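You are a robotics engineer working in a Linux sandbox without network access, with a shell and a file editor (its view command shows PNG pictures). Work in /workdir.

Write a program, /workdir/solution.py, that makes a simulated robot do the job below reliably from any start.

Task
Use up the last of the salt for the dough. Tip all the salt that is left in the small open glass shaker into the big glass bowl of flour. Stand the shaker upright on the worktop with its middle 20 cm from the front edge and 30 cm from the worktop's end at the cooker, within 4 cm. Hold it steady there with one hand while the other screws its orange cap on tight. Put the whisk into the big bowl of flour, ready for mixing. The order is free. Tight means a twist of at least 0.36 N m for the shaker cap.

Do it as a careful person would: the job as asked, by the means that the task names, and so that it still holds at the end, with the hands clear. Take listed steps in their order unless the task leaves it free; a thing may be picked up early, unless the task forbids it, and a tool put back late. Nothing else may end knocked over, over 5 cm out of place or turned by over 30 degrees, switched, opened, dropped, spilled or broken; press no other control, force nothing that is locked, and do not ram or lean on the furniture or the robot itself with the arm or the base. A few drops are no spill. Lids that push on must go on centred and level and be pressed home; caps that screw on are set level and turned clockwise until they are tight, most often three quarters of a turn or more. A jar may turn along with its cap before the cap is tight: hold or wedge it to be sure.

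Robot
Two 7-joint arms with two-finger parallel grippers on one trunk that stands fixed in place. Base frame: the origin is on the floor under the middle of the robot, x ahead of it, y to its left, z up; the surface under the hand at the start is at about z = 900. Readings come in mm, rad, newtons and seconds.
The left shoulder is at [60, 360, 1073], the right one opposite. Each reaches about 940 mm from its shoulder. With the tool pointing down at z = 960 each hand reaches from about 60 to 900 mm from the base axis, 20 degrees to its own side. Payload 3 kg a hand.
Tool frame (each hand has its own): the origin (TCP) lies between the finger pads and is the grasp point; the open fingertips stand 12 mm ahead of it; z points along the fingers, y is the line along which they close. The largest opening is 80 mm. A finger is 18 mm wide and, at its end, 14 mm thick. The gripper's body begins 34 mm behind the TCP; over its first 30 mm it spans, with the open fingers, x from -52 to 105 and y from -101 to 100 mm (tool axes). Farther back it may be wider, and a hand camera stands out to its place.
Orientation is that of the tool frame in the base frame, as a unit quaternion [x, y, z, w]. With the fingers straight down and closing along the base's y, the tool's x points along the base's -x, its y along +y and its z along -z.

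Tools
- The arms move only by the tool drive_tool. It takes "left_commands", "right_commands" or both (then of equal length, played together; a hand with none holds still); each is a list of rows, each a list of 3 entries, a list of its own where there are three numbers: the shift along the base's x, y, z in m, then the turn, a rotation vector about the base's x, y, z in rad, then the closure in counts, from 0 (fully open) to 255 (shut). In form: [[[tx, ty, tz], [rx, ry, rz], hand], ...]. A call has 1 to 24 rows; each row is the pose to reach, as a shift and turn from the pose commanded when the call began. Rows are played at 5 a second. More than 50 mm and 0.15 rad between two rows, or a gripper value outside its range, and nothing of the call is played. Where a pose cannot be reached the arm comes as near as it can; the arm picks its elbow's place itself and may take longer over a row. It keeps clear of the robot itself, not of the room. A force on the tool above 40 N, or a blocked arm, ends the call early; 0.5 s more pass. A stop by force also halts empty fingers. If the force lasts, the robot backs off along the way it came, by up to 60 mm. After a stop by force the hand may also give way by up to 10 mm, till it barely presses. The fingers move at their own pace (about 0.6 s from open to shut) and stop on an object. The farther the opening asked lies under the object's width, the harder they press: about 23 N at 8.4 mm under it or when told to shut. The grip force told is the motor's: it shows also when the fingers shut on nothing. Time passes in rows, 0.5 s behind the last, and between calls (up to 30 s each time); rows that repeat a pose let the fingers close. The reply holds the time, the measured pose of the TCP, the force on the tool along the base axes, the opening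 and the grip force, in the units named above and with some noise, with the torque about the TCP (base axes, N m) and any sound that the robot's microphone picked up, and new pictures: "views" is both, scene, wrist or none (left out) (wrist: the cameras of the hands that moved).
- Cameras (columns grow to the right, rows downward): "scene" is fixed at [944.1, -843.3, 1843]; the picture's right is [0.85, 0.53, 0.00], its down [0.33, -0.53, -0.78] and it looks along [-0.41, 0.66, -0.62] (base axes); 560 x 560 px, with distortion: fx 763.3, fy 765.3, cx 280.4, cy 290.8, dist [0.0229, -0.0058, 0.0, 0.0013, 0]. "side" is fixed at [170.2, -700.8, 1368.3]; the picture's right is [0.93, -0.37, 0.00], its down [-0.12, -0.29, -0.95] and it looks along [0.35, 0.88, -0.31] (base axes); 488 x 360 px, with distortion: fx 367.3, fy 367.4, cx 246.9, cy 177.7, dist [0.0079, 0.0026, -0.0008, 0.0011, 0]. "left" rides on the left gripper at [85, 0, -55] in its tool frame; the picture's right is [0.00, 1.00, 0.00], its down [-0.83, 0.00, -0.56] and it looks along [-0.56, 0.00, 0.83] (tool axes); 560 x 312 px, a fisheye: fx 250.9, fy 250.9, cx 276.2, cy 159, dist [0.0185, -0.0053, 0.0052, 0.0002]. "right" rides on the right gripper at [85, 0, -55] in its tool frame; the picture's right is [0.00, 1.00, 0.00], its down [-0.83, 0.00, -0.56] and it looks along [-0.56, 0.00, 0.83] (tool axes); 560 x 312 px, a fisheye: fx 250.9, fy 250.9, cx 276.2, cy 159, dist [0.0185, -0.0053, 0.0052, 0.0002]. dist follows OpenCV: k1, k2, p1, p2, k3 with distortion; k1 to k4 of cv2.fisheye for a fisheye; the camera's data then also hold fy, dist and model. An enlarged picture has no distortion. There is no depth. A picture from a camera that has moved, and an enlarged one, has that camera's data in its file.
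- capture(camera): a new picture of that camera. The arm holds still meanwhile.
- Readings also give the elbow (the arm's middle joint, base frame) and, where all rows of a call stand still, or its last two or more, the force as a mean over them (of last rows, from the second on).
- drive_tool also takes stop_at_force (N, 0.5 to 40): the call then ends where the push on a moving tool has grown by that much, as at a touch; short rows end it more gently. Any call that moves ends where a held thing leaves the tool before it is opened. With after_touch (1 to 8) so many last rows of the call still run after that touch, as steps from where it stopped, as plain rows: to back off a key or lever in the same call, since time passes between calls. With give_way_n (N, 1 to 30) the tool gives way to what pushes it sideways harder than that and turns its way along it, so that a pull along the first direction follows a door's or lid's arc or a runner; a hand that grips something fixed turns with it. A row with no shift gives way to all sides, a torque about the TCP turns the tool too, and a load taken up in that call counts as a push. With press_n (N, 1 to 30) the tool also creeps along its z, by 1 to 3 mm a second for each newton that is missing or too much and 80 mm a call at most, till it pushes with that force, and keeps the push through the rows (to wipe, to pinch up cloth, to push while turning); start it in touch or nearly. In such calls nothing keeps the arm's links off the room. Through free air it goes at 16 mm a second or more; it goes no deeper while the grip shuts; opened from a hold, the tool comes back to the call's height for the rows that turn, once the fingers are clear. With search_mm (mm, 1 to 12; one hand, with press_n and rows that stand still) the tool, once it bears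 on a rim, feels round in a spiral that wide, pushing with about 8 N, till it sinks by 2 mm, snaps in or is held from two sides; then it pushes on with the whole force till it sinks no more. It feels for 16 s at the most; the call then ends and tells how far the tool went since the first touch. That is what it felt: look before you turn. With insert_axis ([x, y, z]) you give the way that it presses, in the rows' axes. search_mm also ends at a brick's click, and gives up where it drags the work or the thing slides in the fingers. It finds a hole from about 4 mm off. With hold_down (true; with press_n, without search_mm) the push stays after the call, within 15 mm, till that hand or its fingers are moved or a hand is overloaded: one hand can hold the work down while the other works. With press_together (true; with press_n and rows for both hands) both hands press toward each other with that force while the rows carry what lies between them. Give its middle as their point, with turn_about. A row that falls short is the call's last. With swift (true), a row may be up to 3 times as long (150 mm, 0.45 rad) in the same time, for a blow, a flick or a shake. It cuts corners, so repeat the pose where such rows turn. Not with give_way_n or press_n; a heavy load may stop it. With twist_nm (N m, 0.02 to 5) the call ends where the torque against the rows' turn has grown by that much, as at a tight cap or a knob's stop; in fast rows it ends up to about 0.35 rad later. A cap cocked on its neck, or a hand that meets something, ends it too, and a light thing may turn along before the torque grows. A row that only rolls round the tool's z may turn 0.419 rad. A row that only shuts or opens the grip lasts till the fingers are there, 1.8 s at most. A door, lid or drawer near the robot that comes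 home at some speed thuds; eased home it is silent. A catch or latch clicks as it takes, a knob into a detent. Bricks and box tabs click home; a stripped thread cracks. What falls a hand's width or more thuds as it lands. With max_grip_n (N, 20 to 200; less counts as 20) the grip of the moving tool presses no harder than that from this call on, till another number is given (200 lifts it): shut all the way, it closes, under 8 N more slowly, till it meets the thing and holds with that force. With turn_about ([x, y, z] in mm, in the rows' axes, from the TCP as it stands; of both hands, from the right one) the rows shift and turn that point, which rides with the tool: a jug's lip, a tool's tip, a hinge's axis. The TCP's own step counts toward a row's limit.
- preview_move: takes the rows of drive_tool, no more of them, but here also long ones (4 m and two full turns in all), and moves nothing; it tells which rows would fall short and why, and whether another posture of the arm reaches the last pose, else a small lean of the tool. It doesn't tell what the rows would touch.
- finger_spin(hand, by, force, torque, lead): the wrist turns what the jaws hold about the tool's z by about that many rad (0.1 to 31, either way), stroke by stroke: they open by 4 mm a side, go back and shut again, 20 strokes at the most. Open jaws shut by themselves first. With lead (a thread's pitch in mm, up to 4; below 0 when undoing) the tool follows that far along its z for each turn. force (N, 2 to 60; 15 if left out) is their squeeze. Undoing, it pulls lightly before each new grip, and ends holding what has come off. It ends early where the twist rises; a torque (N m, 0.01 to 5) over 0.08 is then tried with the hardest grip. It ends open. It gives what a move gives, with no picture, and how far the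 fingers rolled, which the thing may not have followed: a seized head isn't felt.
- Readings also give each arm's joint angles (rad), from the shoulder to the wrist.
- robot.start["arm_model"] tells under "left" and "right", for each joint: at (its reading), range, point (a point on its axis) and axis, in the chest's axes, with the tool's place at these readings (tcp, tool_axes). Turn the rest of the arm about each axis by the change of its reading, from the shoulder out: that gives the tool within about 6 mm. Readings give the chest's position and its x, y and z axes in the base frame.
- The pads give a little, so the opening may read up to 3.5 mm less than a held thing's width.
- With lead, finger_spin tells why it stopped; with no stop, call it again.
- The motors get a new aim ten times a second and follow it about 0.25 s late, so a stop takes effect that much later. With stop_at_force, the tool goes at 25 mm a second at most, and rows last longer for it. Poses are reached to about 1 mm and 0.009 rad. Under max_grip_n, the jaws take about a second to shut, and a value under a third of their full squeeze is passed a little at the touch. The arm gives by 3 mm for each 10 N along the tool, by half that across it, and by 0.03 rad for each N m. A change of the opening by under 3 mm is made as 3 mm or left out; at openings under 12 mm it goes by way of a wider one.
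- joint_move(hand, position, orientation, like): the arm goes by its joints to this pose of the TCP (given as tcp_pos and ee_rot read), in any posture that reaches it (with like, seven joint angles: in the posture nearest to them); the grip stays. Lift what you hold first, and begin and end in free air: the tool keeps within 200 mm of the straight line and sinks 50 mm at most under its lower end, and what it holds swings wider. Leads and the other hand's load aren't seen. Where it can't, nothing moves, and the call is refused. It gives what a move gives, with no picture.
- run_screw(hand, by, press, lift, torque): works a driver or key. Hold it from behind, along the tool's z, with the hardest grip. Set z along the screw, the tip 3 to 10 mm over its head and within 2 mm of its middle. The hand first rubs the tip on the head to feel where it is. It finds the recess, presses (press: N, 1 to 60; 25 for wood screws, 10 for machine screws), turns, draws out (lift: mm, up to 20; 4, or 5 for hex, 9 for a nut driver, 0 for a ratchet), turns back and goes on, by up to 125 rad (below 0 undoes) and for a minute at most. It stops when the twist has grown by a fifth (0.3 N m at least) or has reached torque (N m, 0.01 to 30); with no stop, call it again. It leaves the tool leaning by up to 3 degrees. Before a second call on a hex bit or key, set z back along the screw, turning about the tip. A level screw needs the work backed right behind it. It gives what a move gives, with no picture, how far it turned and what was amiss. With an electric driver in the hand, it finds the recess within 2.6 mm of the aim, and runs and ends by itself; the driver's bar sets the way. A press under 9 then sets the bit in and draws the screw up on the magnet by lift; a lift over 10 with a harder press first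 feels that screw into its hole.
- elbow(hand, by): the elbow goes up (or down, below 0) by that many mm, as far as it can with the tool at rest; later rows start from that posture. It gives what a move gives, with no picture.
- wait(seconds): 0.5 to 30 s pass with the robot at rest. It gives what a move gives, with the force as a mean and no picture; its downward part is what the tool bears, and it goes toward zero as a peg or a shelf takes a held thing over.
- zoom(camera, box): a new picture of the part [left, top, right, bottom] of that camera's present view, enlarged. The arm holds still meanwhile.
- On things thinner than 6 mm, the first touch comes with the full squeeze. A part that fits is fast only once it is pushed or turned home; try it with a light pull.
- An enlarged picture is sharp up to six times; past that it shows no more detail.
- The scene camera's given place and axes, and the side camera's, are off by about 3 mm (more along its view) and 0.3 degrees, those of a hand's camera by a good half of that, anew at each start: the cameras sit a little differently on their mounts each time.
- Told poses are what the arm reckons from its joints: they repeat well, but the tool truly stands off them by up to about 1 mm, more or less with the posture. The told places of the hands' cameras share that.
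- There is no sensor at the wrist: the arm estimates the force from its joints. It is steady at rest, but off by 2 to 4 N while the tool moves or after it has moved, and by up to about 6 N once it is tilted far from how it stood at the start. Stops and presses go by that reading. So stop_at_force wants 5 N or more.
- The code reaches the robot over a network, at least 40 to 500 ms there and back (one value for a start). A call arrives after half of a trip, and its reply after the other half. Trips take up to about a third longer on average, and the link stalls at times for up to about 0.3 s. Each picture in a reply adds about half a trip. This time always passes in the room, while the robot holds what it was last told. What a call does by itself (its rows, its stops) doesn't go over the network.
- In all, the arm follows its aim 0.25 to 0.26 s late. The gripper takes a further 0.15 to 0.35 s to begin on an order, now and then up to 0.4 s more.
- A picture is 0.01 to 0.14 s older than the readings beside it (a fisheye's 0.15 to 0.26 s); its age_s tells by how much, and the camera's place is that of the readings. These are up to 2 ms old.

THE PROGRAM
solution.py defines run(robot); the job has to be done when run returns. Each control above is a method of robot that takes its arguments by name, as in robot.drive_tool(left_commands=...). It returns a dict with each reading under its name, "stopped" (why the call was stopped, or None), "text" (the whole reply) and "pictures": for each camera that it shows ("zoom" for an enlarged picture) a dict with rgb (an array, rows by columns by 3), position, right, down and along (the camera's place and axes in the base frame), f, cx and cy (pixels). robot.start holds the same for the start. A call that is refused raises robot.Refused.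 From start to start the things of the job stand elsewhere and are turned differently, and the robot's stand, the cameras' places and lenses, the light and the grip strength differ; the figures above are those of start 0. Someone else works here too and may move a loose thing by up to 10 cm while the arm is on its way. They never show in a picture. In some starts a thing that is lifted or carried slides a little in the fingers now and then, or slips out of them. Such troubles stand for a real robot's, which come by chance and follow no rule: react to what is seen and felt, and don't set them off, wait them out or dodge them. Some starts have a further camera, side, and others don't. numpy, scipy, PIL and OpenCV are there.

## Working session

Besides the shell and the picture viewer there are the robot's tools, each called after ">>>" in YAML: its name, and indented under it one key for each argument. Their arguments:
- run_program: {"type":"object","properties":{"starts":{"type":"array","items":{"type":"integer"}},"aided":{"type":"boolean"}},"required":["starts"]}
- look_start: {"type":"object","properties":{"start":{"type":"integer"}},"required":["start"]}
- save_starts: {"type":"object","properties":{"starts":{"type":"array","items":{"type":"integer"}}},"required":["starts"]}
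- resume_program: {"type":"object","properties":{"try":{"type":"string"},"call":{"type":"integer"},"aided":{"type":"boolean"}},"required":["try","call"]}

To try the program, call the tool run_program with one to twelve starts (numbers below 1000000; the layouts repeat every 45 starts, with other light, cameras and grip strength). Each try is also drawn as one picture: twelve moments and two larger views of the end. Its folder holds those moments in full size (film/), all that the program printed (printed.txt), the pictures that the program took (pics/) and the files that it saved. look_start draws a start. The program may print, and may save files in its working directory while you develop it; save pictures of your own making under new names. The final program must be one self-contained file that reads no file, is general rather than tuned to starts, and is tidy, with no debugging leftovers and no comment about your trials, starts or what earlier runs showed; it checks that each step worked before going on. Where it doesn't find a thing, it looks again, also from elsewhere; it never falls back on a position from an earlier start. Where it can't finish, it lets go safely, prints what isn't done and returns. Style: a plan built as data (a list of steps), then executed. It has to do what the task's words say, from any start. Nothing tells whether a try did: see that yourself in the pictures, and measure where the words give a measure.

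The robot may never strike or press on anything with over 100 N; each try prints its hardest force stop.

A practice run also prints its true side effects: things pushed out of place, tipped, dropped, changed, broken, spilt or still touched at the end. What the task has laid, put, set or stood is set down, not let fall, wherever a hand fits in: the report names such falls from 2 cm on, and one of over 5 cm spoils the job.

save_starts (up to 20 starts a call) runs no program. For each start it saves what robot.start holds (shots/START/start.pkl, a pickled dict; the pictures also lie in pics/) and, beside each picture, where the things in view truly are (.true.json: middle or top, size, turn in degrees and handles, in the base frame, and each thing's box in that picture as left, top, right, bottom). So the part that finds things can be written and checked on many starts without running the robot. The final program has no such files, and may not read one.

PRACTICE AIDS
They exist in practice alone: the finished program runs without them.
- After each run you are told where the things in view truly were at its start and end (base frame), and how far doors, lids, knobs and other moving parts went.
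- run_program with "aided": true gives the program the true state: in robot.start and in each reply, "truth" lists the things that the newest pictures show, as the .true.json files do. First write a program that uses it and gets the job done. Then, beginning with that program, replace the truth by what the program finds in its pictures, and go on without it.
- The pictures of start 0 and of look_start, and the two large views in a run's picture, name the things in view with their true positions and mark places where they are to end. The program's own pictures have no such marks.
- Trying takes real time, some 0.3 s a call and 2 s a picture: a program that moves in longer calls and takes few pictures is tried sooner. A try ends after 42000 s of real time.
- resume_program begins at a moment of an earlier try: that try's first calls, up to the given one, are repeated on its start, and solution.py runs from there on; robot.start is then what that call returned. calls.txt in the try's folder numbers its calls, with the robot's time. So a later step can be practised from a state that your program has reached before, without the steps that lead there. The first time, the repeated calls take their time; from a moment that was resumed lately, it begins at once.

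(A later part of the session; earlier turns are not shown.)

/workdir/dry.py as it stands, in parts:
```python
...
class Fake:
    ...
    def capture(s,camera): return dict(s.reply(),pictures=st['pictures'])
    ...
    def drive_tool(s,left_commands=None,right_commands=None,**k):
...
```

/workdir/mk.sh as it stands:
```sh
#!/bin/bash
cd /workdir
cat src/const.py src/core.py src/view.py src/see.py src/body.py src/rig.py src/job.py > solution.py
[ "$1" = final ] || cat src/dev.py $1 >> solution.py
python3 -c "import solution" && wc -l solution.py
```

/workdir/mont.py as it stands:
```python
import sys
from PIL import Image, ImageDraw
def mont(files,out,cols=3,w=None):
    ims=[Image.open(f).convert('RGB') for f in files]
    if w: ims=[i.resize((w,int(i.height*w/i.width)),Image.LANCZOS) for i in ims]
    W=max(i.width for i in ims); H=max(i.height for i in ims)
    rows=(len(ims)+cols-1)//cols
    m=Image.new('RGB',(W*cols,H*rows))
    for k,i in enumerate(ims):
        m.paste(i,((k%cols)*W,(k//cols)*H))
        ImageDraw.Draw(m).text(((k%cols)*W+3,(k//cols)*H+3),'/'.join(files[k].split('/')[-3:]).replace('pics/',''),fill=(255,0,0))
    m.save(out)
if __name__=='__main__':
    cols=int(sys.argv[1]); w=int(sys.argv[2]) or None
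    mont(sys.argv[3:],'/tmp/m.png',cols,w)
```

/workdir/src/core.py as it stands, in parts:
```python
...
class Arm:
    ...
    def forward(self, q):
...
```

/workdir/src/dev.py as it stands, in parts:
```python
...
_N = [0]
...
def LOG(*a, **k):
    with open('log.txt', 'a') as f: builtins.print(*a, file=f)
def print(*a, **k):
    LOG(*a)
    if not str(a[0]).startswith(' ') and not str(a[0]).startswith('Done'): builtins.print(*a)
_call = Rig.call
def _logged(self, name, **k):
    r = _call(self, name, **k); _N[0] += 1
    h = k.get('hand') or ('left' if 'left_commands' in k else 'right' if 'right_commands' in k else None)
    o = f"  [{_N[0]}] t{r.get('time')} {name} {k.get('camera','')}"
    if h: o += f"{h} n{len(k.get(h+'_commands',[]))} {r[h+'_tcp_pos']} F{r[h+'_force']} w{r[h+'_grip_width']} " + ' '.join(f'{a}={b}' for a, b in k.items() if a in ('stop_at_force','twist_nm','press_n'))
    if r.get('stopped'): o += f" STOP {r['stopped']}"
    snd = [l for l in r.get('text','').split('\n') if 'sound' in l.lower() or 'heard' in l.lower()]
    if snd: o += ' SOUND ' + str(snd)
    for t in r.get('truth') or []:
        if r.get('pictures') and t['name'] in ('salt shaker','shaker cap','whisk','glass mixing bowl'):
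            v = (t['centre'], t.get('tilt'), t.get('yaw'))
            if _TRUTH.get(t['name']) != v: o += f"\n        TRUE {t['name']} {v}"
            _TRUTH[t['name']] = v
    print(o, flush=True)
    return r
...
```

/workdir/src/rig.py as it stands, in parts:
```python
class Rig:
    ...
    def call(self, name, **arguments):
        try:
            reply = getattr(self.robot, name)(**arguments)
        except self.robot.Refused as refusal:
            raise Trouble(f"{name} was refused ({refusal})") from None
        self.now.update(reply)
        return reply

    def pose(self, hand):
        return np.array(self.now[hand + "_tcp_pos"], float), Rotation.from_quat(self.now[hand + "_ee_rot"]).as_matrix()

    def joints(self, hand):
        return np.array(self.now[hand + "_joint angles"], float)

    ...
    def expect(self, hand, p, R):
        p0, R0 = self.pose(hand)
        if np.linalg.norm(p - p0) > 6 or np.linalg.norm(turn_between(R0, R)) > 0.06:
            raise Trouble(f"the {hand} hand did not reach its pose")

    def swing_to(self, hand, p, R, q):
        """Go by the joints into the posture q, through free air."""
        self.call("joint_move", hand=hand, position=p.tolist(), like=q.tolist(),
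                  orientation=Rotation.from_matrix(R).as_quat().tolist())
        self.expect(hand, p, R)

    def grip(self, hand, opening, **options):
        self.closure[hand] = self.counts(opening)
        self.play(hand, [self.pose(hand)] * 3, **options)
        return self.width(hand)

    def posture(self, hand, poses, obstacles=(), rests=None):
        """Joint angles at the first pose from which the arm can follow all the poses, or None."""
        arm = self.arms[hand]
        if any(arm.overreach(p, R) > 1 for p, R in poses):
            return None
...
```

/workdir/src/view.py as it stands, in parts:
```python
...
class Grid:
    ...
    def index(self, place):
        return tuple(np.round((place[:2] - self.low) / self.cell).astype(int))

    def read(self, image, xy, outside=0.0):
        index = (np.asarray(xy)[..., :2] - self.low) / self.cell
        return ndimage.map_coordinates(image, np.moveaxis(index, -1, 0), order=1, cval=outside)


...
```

View /workdir/runs/037_start4936/film.png

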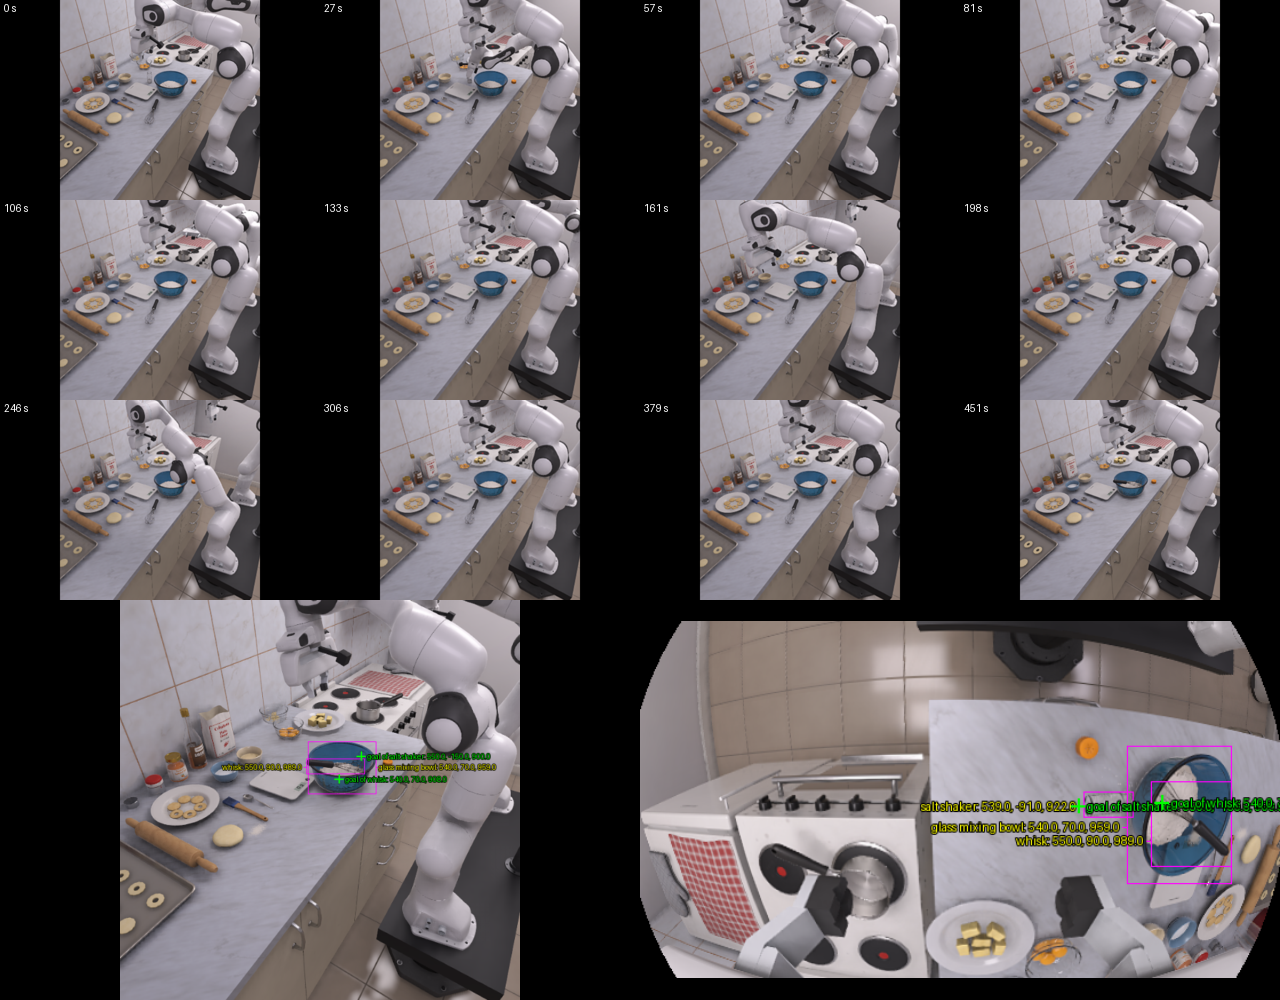

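```bash
cd /workdir; head -75 runs/037_start4936/calls.txt | tr '\n' ';'; echo; ls runs/037_start4936/pics | grep png | head -40 | tr '\n' ' '; echo; sed -n '50,110p' runs/037_start4770/calls.txt | tr '\n' ';'; echo; grep -l "left the tool" runs/*/log.txt | while read f; do echo $f; grep -B1 "STOP.*left the tool" $f | grep drive_tool | cut -c1-150; done; grep -h "left the tool\|slipped\|slid" runs/03*/printed.txt runs/02[89]*/printed.txt | cut -c1-150 | sort | uniq -c
```

```text
1 0.1 s capture;2 0.5 s capture;3 2.2 s drive_tool;4 3.9 s drive_tool;5 4.1 s capture;6 6.6 s drive_tool;7 6.8 s capture;8 9.4 s drive_tool;9 9.6 s capture;10 10.8 s zoom;11 11.2 s capture;12 17.1 s joint_move;13 18.4 s drive_tool;14 20.1 s drive_tool;15 20.4 s zoom;16 22.1 s drive_tool;17 22.3 s zoom;18 24.1 s drive_tool;19 27.4 s drive_tool;20 29.1 s drive_tool;21 29.4 s capture;22 31.2 s drive_tool;23 35.8 s drive_tool;24 38.3 s drive_tool;25 40.2 s drive_tool;26 42.0 s drive_tool;27 44.5 s drive_tool;28 51.3 s joint_move;29 53.0 s drive_tool;30 55.1 s drive_tool;31 55.4 s zoom;32 57.1 s drive_tool;33 62.3 s drive_tool;34 64.2 s drive_tool;35 64.5 s zoom;36 66.8 s drive_tool;37 68.1 s drive_tool;38 70.3 s drive_tool;39 72.8 s drive_tool;40 75.4 s joint_move;41 77.9 s joint_move;42 79.3 s drive_tool;43 81.4 s drive_tool;44 81.7 s zoom;45 83.4 s drive_tool;46 88.5 s drive_tool;47 90.6 s drive_tool;48 90.9 s zoom;49 93.9 s drive_tool;50 95.2 s drive_tool;51 97.2 s drive_tool;52 99.7 s drive_tool;53 102.3 s joint_move;54 104.9 s joint_move;55 106.2 s drive_tool;56 108.3 s drive_tool;57 108.6 s zoom;58 108.9 s capture;59 109.4 s zoom;60 110.8 s drive_tool;61 112.2 s drive_tool;62 114.7 s drive_tool;63 117.3 s joint_move;64 119.6 s drive_tool;65 119.9 s capture;66 121.1 s zoom;67 121.5 s zoom;68 121.9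 s zoom;69 123.8 s drive_tool;70 124.0 s capture;71 125.2 s zoom;72 125.7 s zoom;73 126.1 s zoom;74 128.3 s drive_tool;75 128.5 s capture;
000_left.png 000_right.png 000_scene.png 000_side.png 001_left.png 002_right.png 005_right.png 008_left.png 010_right.png 011_zoom.png 012_left.png 017_zoom.png 020_zoom.png 025_left.png 038_zoom.png 044_zoom.png 056_zoom.png 061_zoom.png 073_zoom.png 074_right.png 075_zoom.png 083_right.png 084_zoom.png 085_zoom.png 086_zoom.png 088_right.png 089_zoom.png 090_zoom.png 091_zoom.png 094_right.png 095_zoom.png 096_zoom.png 098_right.png 099_zoom.png 101_zoom.png 102_zoom.png 105_left.png 106_zoom.png 109_left.png 110_zoom.png 
50 101.6 s drive_tool;51 101.9 s zoom;52 102.5 s zoom;53 105.3 s drive_tool;54 107.8 s joint_move;55 108.0 s capture;56 108.6 s zoom;57 109.0 s capture;58 111.5 s drive_tool;59 113.2 s drive_tool;60 114.6 s drive_tool;61 117.5 s drive_tool;62 117.8 s capture;63 118.4 s zoom;64 118.8 s capture;65 122.0 s drive_tool;66 123.7 s drive_tool;67 125.1 s drive_tool;68 127.6 s drive_tool;69 127.9 s capture;70 130.5 s drive_tool;71 130.8 s capture;72 131.4 s zoom;73 131.9 s capture;74 133.7 s drive_tool;75 136.7 s joint_move;76 138.1 s drive_tool;77 140.3 s drive_tool;78 140.6 s zoom;79 142.3 s drive_tool;80 142.6 s zoom;81 144.6 s drive_tool;82 147.6 s drive_tool;83 149.9 s drive_tool;84 150.2 s zoom;85 152.9 s drive_tool;86 156.5 s drive_tool;87 159.4 s joint_move;88 160.8 s drive_tool;89 163.1 s drive_tool;90 163.4 s zoom;91 165.2 s drive_tool;92 170.2 s drive_tool;93 172.4 s drive_tool;94 175.3 s drive_tool;95 175.6 s zoom;96 176.1 s zoom;97 178.6 s drive_tool;98 179.8 s drive_tool;99 183.8 s drive_tool;100 185.6 s drive_tool;101 188.0 s drive_tool;102 190.0 s drive_tool;103 193.2 s drive_tool;104 194.8 s drive_tool;105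 197.2 s drive_tool;106 199.4 s drive_tool;107 202.6 s drive_tool;108 204.2 s drive_tool;109 206.6 s drive_tool;110 208.8 s drive_tool;
runs/015_start2/log.txt
  [38] t62.3 drive_tool right n10 [595.5, -100.5, 1038.4] F[3.3, -1.5, 0.8] w3.5  STOP stopped in row 4 (right hand): the held thing left the tool; th
runs/017_start6/log.txt
  [26] t36.6 drive_tool right n4 [782.8, -102.7, 1015.4] F[-0.1, 0.3, -0.9] w42.0 
  [27] t39.4 drive_tool right n13 [670.7, -144.3, 1013.7] F[0.1, 0.7, -0.6] w0.3  STOP stopped in row 11 (right hand): the held thing left the tool; t
runs/023_start29/log.txt
  [55] t105.5 drive_tool right n10 [598.3, -167.0, 1062.0] F[-1.9, 0.2, -0.7] w0.0  STOP stopped in row 6 (right hand): the held thing left the tool; 
runs/027_start60/log.txt
  [63] t127.3 drive_tool right n10 [599.6, -168.8, 1048.8] F[5.0, 0.9, -0.1] w32.4  STOP stopped in row 5 (right hand): the held thing left the tool; 
runs/028_start56/log.txt
  [37] t54.5 drive_tool right n10 [547.6, -167.0, 1098.4] F[1.0, -5.3, -6.1] w25.2  STOP stopped in row 7 (right hand): the held thing left the tool; 
runs/029_start66/log.txt
  [37] t68.5 drive_tool right n9 [611.9, -162.1, 1092.5] F[0.9, 1.2, -0.2] w0.4  STOP stopped in row 6 (right hand): the held thing left the tool; the
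runs/029_start69/log.txt
  [37] t54.8 drive_tool right n10 [552.2, -163.4, 1103.7] F[-1.7, 1.5, -2.6] w32.2  STOP stopped in row 8 (right hand): the held thing left the tool; 
runs/029_start70/log.txt
  [22] t38.0 drive_tool right n4 [782.4, -120.1, 1014.8] F[-1.5, 0.0, -3.0] w33.1  STOP stopped in row 4 (right hand): the held thing left the tool; t
runs/031_start104/log.txt
  [36] t66.6 drive_tool right n10 [651.0, -119.0, 1123.2] F[0.5, -0.7, -1.3] w1.7  STOP stopped in row 9 (right hand): the held thing left the tool; t
runs/031_start110/log.txt
  [36] t67.1 drive_tool right n10 [598.6, -119.5, 1073.0] F[2.7, -3.4, 5.4] w19.0  STOP stopped in row 6 (right hand): the held thing left the tool; t
runs/036_start89/log.txt
  [22] t33.4 drive_tool right n4 [836.4, 11.4, 1016.7] F[-0.4, -0.6, 2.2] w33.1  STOP stopped in row 4 (right hand): the held thing left the tool; the
      2 While trying to tip the salt into the bowl: the right hand was stopped: stopped in row 10 (right hand): the held thing left the tool; the commanded po
      2 While trying to tip the salt into the bowl: the right hand was stopped: stopped in row 4 (right hand): the held thing left the tool; the commanded pos
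      1 While trying to tip the salt into the bowl: the right hand was stopped: stopped in row 5 (right hand): the held thing left the tool; the commanded pos
      2 While trying to tip the salt into the bowl: the right hand was stopped: stopped in row 6 (right hand): the held thing left the tool; the commanded pos
      2 While trying to tip the salt into the bowl: the right hand was stopped: stopped in row 7 (right hand): the held thing left the tool; the commanded pos
      2 While trying to tip the salt into the bowl: the right hand was stopped: stopped in row 8 (right hand): the held thing left the tool; the commanded pos
      1 While trying to tip the salt into the bowl: the right hand was stopped: stopped in row 9 (right hand): the held thing left the tool; the commanded pos
      1 While trying to tip the salt into the bowl: the shaker has slipped in the fingers.
```

```bash
cd /workdir && cat > solution.py <<'E'
import numpy as np
def show(tag, r):
    T = {t['name']: t for t in r.get('truth') or []}
    s = T.get('salt shaker')
    print(tag, r.get('time'), r.get('right_tcp_pos'), r.get('right_grip_width'), r.get('right_gripper_force'), r.get('right_force'), r.get('stopped'), s and (s['centre'], s.get('tilt')), [l for l in r['text'].split('\n') if 'sound' in l.lower()])
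def run(robot):
    show('start', robot.start)
    z = robot.start['right_tcp_pos'][2]
    for k in range(9):
        r = robot.drive_tool(right_commands=[[[0, 0, 0.0197], [0, 0, 0], 255]], views='wrist'); show(k, r)
        if r['stopped']: break
    show('end', robot.capture(camera='right'))
E
python3 mont.py 4 320 runs/037_start4936/pics/{038,044,056,061,073,075}_zoom.png runs/037_start4936/pics/074_right.png
```

```text
(no output)
```

>>> resume_program:
  try: "037_start4936"
  call: 47
  aided: true

```text
start 4936: the program ran to its end; ended at 102 s after 10 calls; force stops 0; side effects: salt shaker tipped; picture: runs/038_start4936/film.png
truly, at the start (base frame, mm): salt shaker middle [759.0, 48.0, 949.0], turned 109.0 degrees; glass mixing bowl middle [540.0, 70.0, 959.0], turned -90.0 degrees; worktop front top [475.0, 300.0, 900.0], turned -90.0 degrees; whisk middle [514.0, 362.0, 922.0], turned 110.0 degrees; shaker cap middle [430.0, -150.0, 911.0], turned -90.0 degrees
truly, at the end (base frame, mm): salt shaker middle [609.0, -128.0, 922.0], turned 118.0 degrees; glass mixing bowl middle [540.0, 70.0, 959.0], turned -90.0 degrees; worktop front top [475.0, 300.0, 900.0], turned -90.0 degrees; whisk middle [514.0, 362.0, 922.0], turned 110.0 degrees; shaker cap middle [430.0, -150.0, 911.0], turned -90.0 degrees; top baking unit drawer middle [584.0, -138.0, 771.0], slid to 0.0 (shut 0.0, open 475.0); kitchen scale tare button middle [652.0, 146.0, 919.0], slid to -0.0 (shut 0.0, open 2.0); butter chunk middle [862.0, -305.0, 921.0]; butter chunk middle [857.0, -367.0, 920.0]
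truly, parts that move: kitchen scale tare button slides from 0 (shut) to 2 (open) mm: -0 at the start, -0 to -0 on the way, -0 at the end; top baking unit drawer slides from 0 (shut) to 475 (open) mm: 0 at the start, 0 to 0 on the way, 0 at the end; second baking unit drawer slides from 0 (shut) to 475 (open) mm: 0 at the start, 0 to 0 on the way, 0 at the end; cooker front left knob turns from 180 (shut) to 0 (open) degrees: 180 at the start, 180 to 180 on the way, 180 at the end
start 90.6 [543.3, -166.2, 963.5] 42.1 32.0 [0.8, -0.8, -1.8] None ([543.0, -165.0, 949.0], 0) []
0 91.6 [543.4, -165.6, 982.8] 42.1 32.3 [0.8, 1.2, -2.3] None ([543.0, -164.0, 969.0], 0) []
1 92.6 [543.2, -165.3, 1002.5] 42.1 32.4 [1.1, -0.7, -1.7] None ([543.0, -164.0, 988.0], 0) []
2 93.7 [543.4, -165.4, 1022.6] 42.1 32.8 [0.2, 1.1, -2.9] None ([543.0, -164.0, 1008.0], 0) []
3 94.9 [543.0, -165.8, 1042.3] 42.1 32.7 [1.9, 2.9, -3.2] None ([542.0, -164.0, 1028.0], 0) []
4 96.0 [543.2, -165.6, 1061.2] 42.1 32.1 [0.9, -0.3, -2.2] None ([543.0, -164.0, 1047.0], 0) []
5 97.0 [543.1, -165.5, 1081.2] 42.1 32.3 [1.2, 1.9, -0.8] None ([543.0, -164.0, 1067.0], 0) []
6 98.1 [543.1, -165.6, 1101.0] 42.1 32.3 [0.0, 0.1, -2.7] None ([543.0, -164.0, 1087.0], 0) []
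7 99.9 [543.1, -165.7, 1120.9] 42.1 31.7 [2.5, 1.9, -1.0] None ([543.0, -164.0, 1107.0], 0) []
8 101.3 [543.4, -165.7, 1141.2] 31.2 0.1 [1.7, 1.2, -1.5] stopped in row 1 (right hand): the held thing left the tool; the commanded pose is now the measured one ([609.0, -128.0, 922.0], 90) []
end None None None None None None ([609.0, -128.0, 922.0], 90) []
```

View /tmp/m.png

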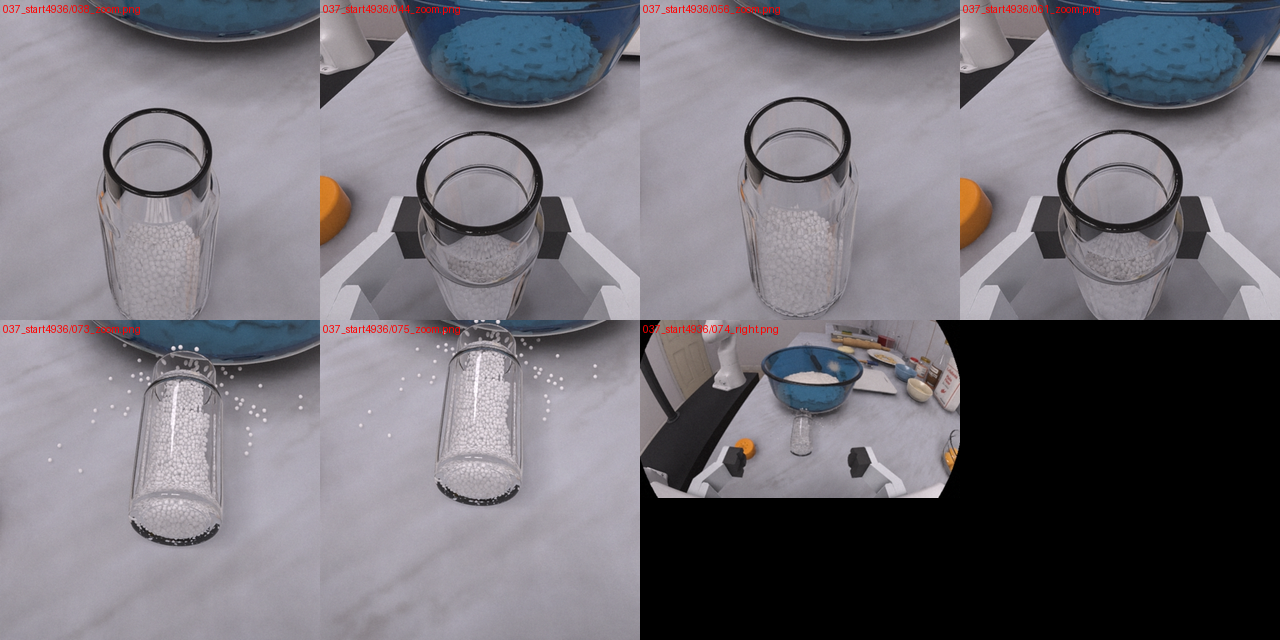

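```bash
cd /workdir && python3 - <<'E'
s=open('src/rig.py').read()
a=s.index('    def swing_to('); b=s.index('    def grip(')
s=s[:a]+'''    def swing_to(self, hand, p, R, q):
        """Go by the joints into the posture q, through free air; in two halves if no way is found in one."""
        def go(p, R, q):
            self.call("joint_move", hand=hand, position=p.tolist(), like=q.tolist(),
                      orientation=Rotation.from_matrix(R).as_quat().tolist())

        try:
            go(p, R, q)
        except Trouble:
            halfway = (self.joints(hand) + q) / 2
            go((self.pose(hand)[0] + p) / 2, self.arms[hand].forward(halfway)[1], halfway)
            go(p, R, q)
        self.expect(hand, p, R)

'''+s[b:]
open('src/rig.py','w').write(s)
s=open('src/dev.py').read()
a="    r = _call(self, name, **k); _N[0] += 1\n"
assert a in s
s=s.replace(a,"""    try: r = _call(self, name, **k)
    except Trouble as t:
        LOG('REFUSED', t, k, self.joints(k.get('hand', 'left')), self.pose(k.get('hand', 'left'))[0]); raise
    _N[0] += 1
""")
open('src/dev.py','w').write(s)
E
./mk.sh
```

```text
1554 solution.py
```

>>> run_program:
  starts: [4770,44]
  aided: true

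```text
start 4770: the program ran to its end; ended at 349 s after 179 calls; force stops 0; side effects: none; picture: runs/039_start4770/film.png
truly, at the start (base frame, mm): salt shaker middle [738.0, -44.0, 949.0], turned -180.0 degrees; glass mixing bowl middle [454.0, 34.0, 959.0], turned 171.0 degrees; worktop front top [475.0, 300.0, 900.0], turned -90.0 degrees; whisk middle [445.0, 413.0, 922.0], turned 154.0 degrees; shaker cap middle [430.0, -150.0, 911.0], turned -90.0 degrees
truly, at the end (base frame, mm): salt shaker middle [556.0, -162.0, 949.0], turned 176.0 degrees; glass mixing bowl middle [454.0, 34.0, 959.0], turned 171.0 degrees; worktop front top [475.0, 300.0, 900.0], turned -90.0 degrees; whisk middle [462.0, 54.0, 992.0], turned -115.0 degrees; shaker cap middle [556.0, -162.0, 991.0], turned 169.0 degrees
truly, parts that move: kitchen scale tare button slides from 0 (shut) to 2 (open) mm: -0 at the start, -0 to -0 on the way, -0 at the end; top baking unit drawer slides from 0 (shut) to 475 (open) mm: 0 at the start, 0 to 0 on the way, 0 at the end; second baking unit drawer slides from 0 (shut) to 475 (open) mm: 0 at the start, 0 to 0 on the way, 0 at the end; cooker front left knob turns from 180 (shut) to 0 (open) degrees: 180 at the start, 180 to 180 on the way, 180 at the end; right baking cupboard door turns from 0 (shut) to 108 (open) degrees: 0 at the start, 0 to 0 on the way, 0 at the end
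While trying to stand the shaker in its place and screw its cap on: joint_move was refused (it found no way there; nothing moved).
While trying to stand the shaker in its place and screw its cap on: joint_move was refused (it found no way there; nothing moved).

start 44: the program ran to its end; ended at 315 s after 158 calls; force stops 0; side effects: none; picture: runs/039_start44/film.png
truly, at the start (base frame, mm): salt shaker middle [834.0, 13.0, 949.0], turned -109.0 degrees; glass mixing bowl middle [503.0, 157.0, 959.0], turned -172.0 degrees; worktop front top [525.0, 350.0, 900.0], turned -90.0 degrees; whisk middle [520.0, 503.0, 922.0], turned -66.0 degrees
truly, at the end (base frame, mm): salt shaker middle [603.0, -97.0, 949.0], turned -125.0 degrees; glass mixing bowl middle [503.0, 157.0, 959.0], turned -172.0 degrees; worktop front top [525.0, 350.0, 900.0], turned -90.0 degrees; whisk middle [514.0, 177.0, 991.0], turned -105.0 degrees
truly, parts that move: kitchen scale tare button slides from 0 (shut) to 2 (open) mm: -0 at the start, -0 to -0 on the way, -0 at the end; top baking unit drawer slides from 0 (shut) to 475 (open) mm: 0 at the start, 0 to 0 on the way, 0 at the end; second baking unit drawer slides from 0 (shut) to 475 (open) mm: 0 at the start, 0 to 0 on the way, 0 at the end; cooker front left knob turns from 180 (shut) to 0 (open) degrees: 180 at the start, 180 to 180 on the way, 180 at the end; right baking cupboard door turns from 0 (shut) to 108 (open) degrees: 0 at the start, 0 to 0 on the way, 0 at the end
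```

```bash
cd /workdir; grep -B3 -A5 REFUSED runs/039_start4770/log.txt | cut -c1-260 | head -80; echo ------; grep -B2 -A3 REFUSED runs/039_start44/log.txt | cut -c1-260 | head -40; cat runs/039_start4770/printed.txt
```

```text
    -> sight_bowl [451.6  35.1 900. ]
    -> choose cap left [ 429.3 -149.5  917.7] [44.8 50. ] [ 1.4  0.7 -0.1  0.8 -0.6  2.  -1.2] room 16
  [58] t110.8 drive_tool right n6 [429.4, -399.7, 1349.1] F[-0.6, -0.2, 0.4] w79.9 
REFUSED joint_move was refused (it found no way there; nothing moved) {'hand': 'left', 'position': [337.9549201892895, -240.0415247388473, 1210.0], 'like': [1.383729895112374, 0.663445506051784, -0.08296433511449913, 0.8166424245922156, -0.5957473940262158, 1.
  [59] t113.5 joint_move left n0 [408.7, 44.6, 1292.3] F[0.8, 0.7, 0.8] w79.9 
REFUSED joint_move was refused (it found no way there; nothing moved) {'hand': 'left', 'position': [337.9549201892895, -240.0415247388473, 1210.0], 'like': [1.383729895112374, 0.663445506051784, -0.08296433511449913, 0.8166424245922156, -0.5957473940262158, 1.
While trying to stand the shaker in its place and screw its cap on: joint_move was refused (it found no way there; nothing moved).
  [60] t115.1 drive_tool left n3 [408.9, 44.9, 1292.3] F[1.0, 1.1, 0.5] w79.9 
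  [61] t117.5 joint_move left n0 [480.3, 328.4, 1373.9] F[-1.6, 1.2, -0.1] w79.9 
  [62] t118.9 drive_tool right n3 [429.5, -399.5, 1349.8] F[1.3, 1.0, 1.9] w79.9 
== bring_shaker
--
    -> sight_bowl [451.4  35.1 900. ]
    -> choose cap left [ 428.5 -148.7  917.7] [44.8 50. ] [ 1.4  0.7 -0.1  0.8 -0.6  2.  -1.2] room 15
  [67] t126.3 drive_tool right n10 [430.0, -399.4, 1350.3] F[-0.3, -0.1, 0.4] w79.9 
REFUSED joint_move was refused (it found no way there; nothing moved) {'hand': 'left', 'position': [337.2050234678626, -239.23441363734, 1210.0], 'like': [1.383208766619812, 0.655849279357063, -0.07986175248636648, 0.8287789558840043, -0.596678113524654, 1.974
  [68] t128.9 joint_move left n0 [409.8, 42.7, 1291.8] F[-0.9, -0.7, -0.4] w79.9 
REFUSED joint_move was refused (it found no way there; nothing moved) {'hand': 'left', 'position': [337.2050234678626, -239.23441363734, 1210.0], 'like': [1.383208766619812, 0.655849279357063, -0.07986175248636648, 0.8287789558840043, -0.596678113524654, 1.974
While trying to stand the shaker in its place and screw its cap on: joint_move was refused (it found no way there; nothing moved).
  [69] t131.3 drive_tool left n3 [409.2, 44.9, 1292.6] F[0.0, 0.0, -0.4] w79.9 
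  [70] t132.9 joint_move left n0 [480.1, 331.3, 1375.3] F[0.1, 1.0, 0.4] w79.9 
  [71] t134.3 drive_tool right n3 [429.9, -399.7, 1349.3] F[0.6, -0.4, 1.4] w79.9 
== bring_shaker
------
While trying to stand the shaker in its place and screw its cap on: joint_move was refused (it found no way there; nothing moved).
While trying to stand the shaker in its place and screw its cap on: joint_move was refused (it found no way there; nothing moved).
```

```bash
cd /workdir; cat src/rig.py
```

```text
class Rig:
    """The two arms and their cameras."""

    def __init__(self, robot):
        self.robot, self.now = robot, dict(robot.start)
        self.closure = {hand: self.counts(self.width(hand)) for hand in ("left", "right")}
        self.arms, self.lenses, self.mounts = {}, {}, {}
        for hand in self.closure:
            self.arms[hand] = Arm(self.now["arm_model"][hand], self.now["chest position"], self.now["chest axes"])
            self.lenses[hand] = self.call("capture", camera=hand)["pictures"][hand]
            p, R = self.pose(hand)
            view = View(self.lenses[hand])
            self.mounts[hand] = (view.position - p) @ R, view.axes @ R

    @staticmethod
    def counts(opening):
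        return int(np.clip(round(255 * (1 - opening / 80)), 0, 255))

    def call(self, name, **arguments):
        try:
            reply = getattr(self.robot, name)(**arguments)
        except self.robot.Refused as refusal:
            raise Trouble(f"{name} was refused ({refusal})") from None
        self.now.update(reply)
        return reply

    def pose(self, hand):
        return np.array(self.now[hand + "_tcp_pos"], float), Rotation.from_quat(self.now[hand + "_ee_rot"]).as_matrix()

    def joints(self, hand):
        return np.array(self.now[hand + "_joint angles"], float)

    def width(self, hand):
        return self.now[hand + "_grip_width"]

    def twist(self, hand):
        return self.now[hand + "_wrist_torque"][2]

    def play(self, hand, poses, **options):
        """Drive through the poses, one a row. Returns why it was stopped, or None."""
        for first in range(0, len(poses), 24):
            p0, R0 = self.pose(hand)
            rows = [[((p - p0) / 1000).tolist(), turn_between(R0, R).tolist(), self.closure[hand]]
                    for p, R in poses[first:first + 24]]
            stopped = self.call("drive_tool", **{hand + "_commands": rows}, **options)["stopped"]
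            if stopped:
                return stopped
        return None

    def line(self, hand, waypoints, step, swing):
        """Rows along straight lines from where the hand is through the waypoints."""
        poses = [self.pose(hand)]
        for p, R in waypoints:
            p0, R0 = poses[-1]
            w = turn_between(R0, R0 if R is None else R)
            n = int(np.ceil(max(np.linalg.norm(p - p0) / step, np.linalg.norm(w) / swing, 1)))
            poses += [(p0 + (p - p0) * k / n, turn(w * k / n) @ R0) for k in range(1, n + 1)]
        return poses[1:] + poses[-1:]

    def travel(self, hand, waypoints, step=35.0, swing=0.12, **options):
        """Move through the waypoints; anything but arriving is trouble."""
        poses = self.line(hand, waypoints, step, swing)
        stopped = self.play(hand, poses, **options)
        if stopped:
            raise Trouble(f"the {hand} hand was stopped: {stopped}")
        self.expect(hand, *poses[-1])

    def move(self, hand, p, R=None, **options):
        self.travel(hand, [(p, R)], **options)

    def feel(self, hand, p, force, step=3.0):
        """Move slowly toward p until something is touched. Returns why it was stopped, or None."""
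        return self.play(hand, self.line(hand, [(p, None)], step, 0.1), stop_at_force=force)

    def expect(self, hand, p, R):
        p0, R0 = self.pose(hand)
        if np.linalg.norm(p - p0) > 6 or np.linalg.norm(turn_between(R0, R)) > 0.06:
            raise Trouble(f"the {hand} hand did not reach its pose")

    def swing_to(self, hand, p, R, q):
        """Go by the joints into the posture q, through free air; in two halves if no way is found in one."""
        def go(p, R, q):
            self.call("joint_move", hand=hand, position=p.tolist(), like=q.tolist(),
                      orientation=Rotation.from_matrix(R).as_quat().tolist())

        try:
            go(p, R, q)
        except Trouble:
            halfway = (self.joints(hand) + q) / 2
            go((self.pose(hand)[0] + p) / 2, self.arms[hand].forward(halfway)[1], halfway)
            go(p, R, q)
        self.expect(hand, p, R)

    def grip(self, hand, opening, **options):
        self.closure[hand] = self.counts(opening)
        self.play(hand, [self.pose(hand)] * 3, **options)
        return self.width(hand)

    def posture(self, hand, poses, obstacles=(), rests=None):
        """Joint angles at the first pose from which the arm can follow all the poses, or None."""
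        arm = self.arms[hand]
        if any(arm.overreach(p, R) > 1 for p, R in poses):
            return None
        for rest in arm.upright_rests(poses[0][0]) if rests is None else rests:
            first = arm.solve(*poses[0], rest, np.array(rest))
            if first is not None and arm.follows(first, poses[1:], obstacles):
                return first
        return None

    def masked(self, picture, own, level):
        """A view without the parts hidden by the camera's own hand or by the other hand above that level."""
        view = View(picture)
        for hand in self.closure:
            p, R = self.pose(hand)
            for part in hand_parts(round(self.width(hand))):
                points = part @ R.T + p
                if hand == own or points[:, 2].max() > level:
                    view.hide(points)
        return view

    def look(self, hand):
        return self.masked(self.call("capture", camera=hand)["pictures"][hand], hand, TOP)

    def camera(self, hand):
        """The hand's camera where it is now, without a new picture."""
        p, R = self.pose(hand)
        view = View(self.lenses[hand])
        view.position, view.axes = p + R @ self.mounts[hand][0], self.mounts[hand][1] @ R.T
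        return view

    def zoom(self, hand, point, radius):
        """An enlarged view of the ball of that radius round a point."""
        view = self.camera(hand)
        pixels = view.project(spokes(point, unit(point - view.position), [radius], 12)[:, 0])[0]
        side = int(np.clip(np.ptp(pixels, axis=0).max(), 90, view.size.min() - 2))
        left, top = np.clip(pixels.mean(0) - side / 2, 0, view.size - 1 - side).astype(int).tolist()
        reply = self.call("zoom", camera=hand, box=[left, top, left + side, top + side])
        return self.masked(reply["pictures"]["zoom"], hand, point[2])
```

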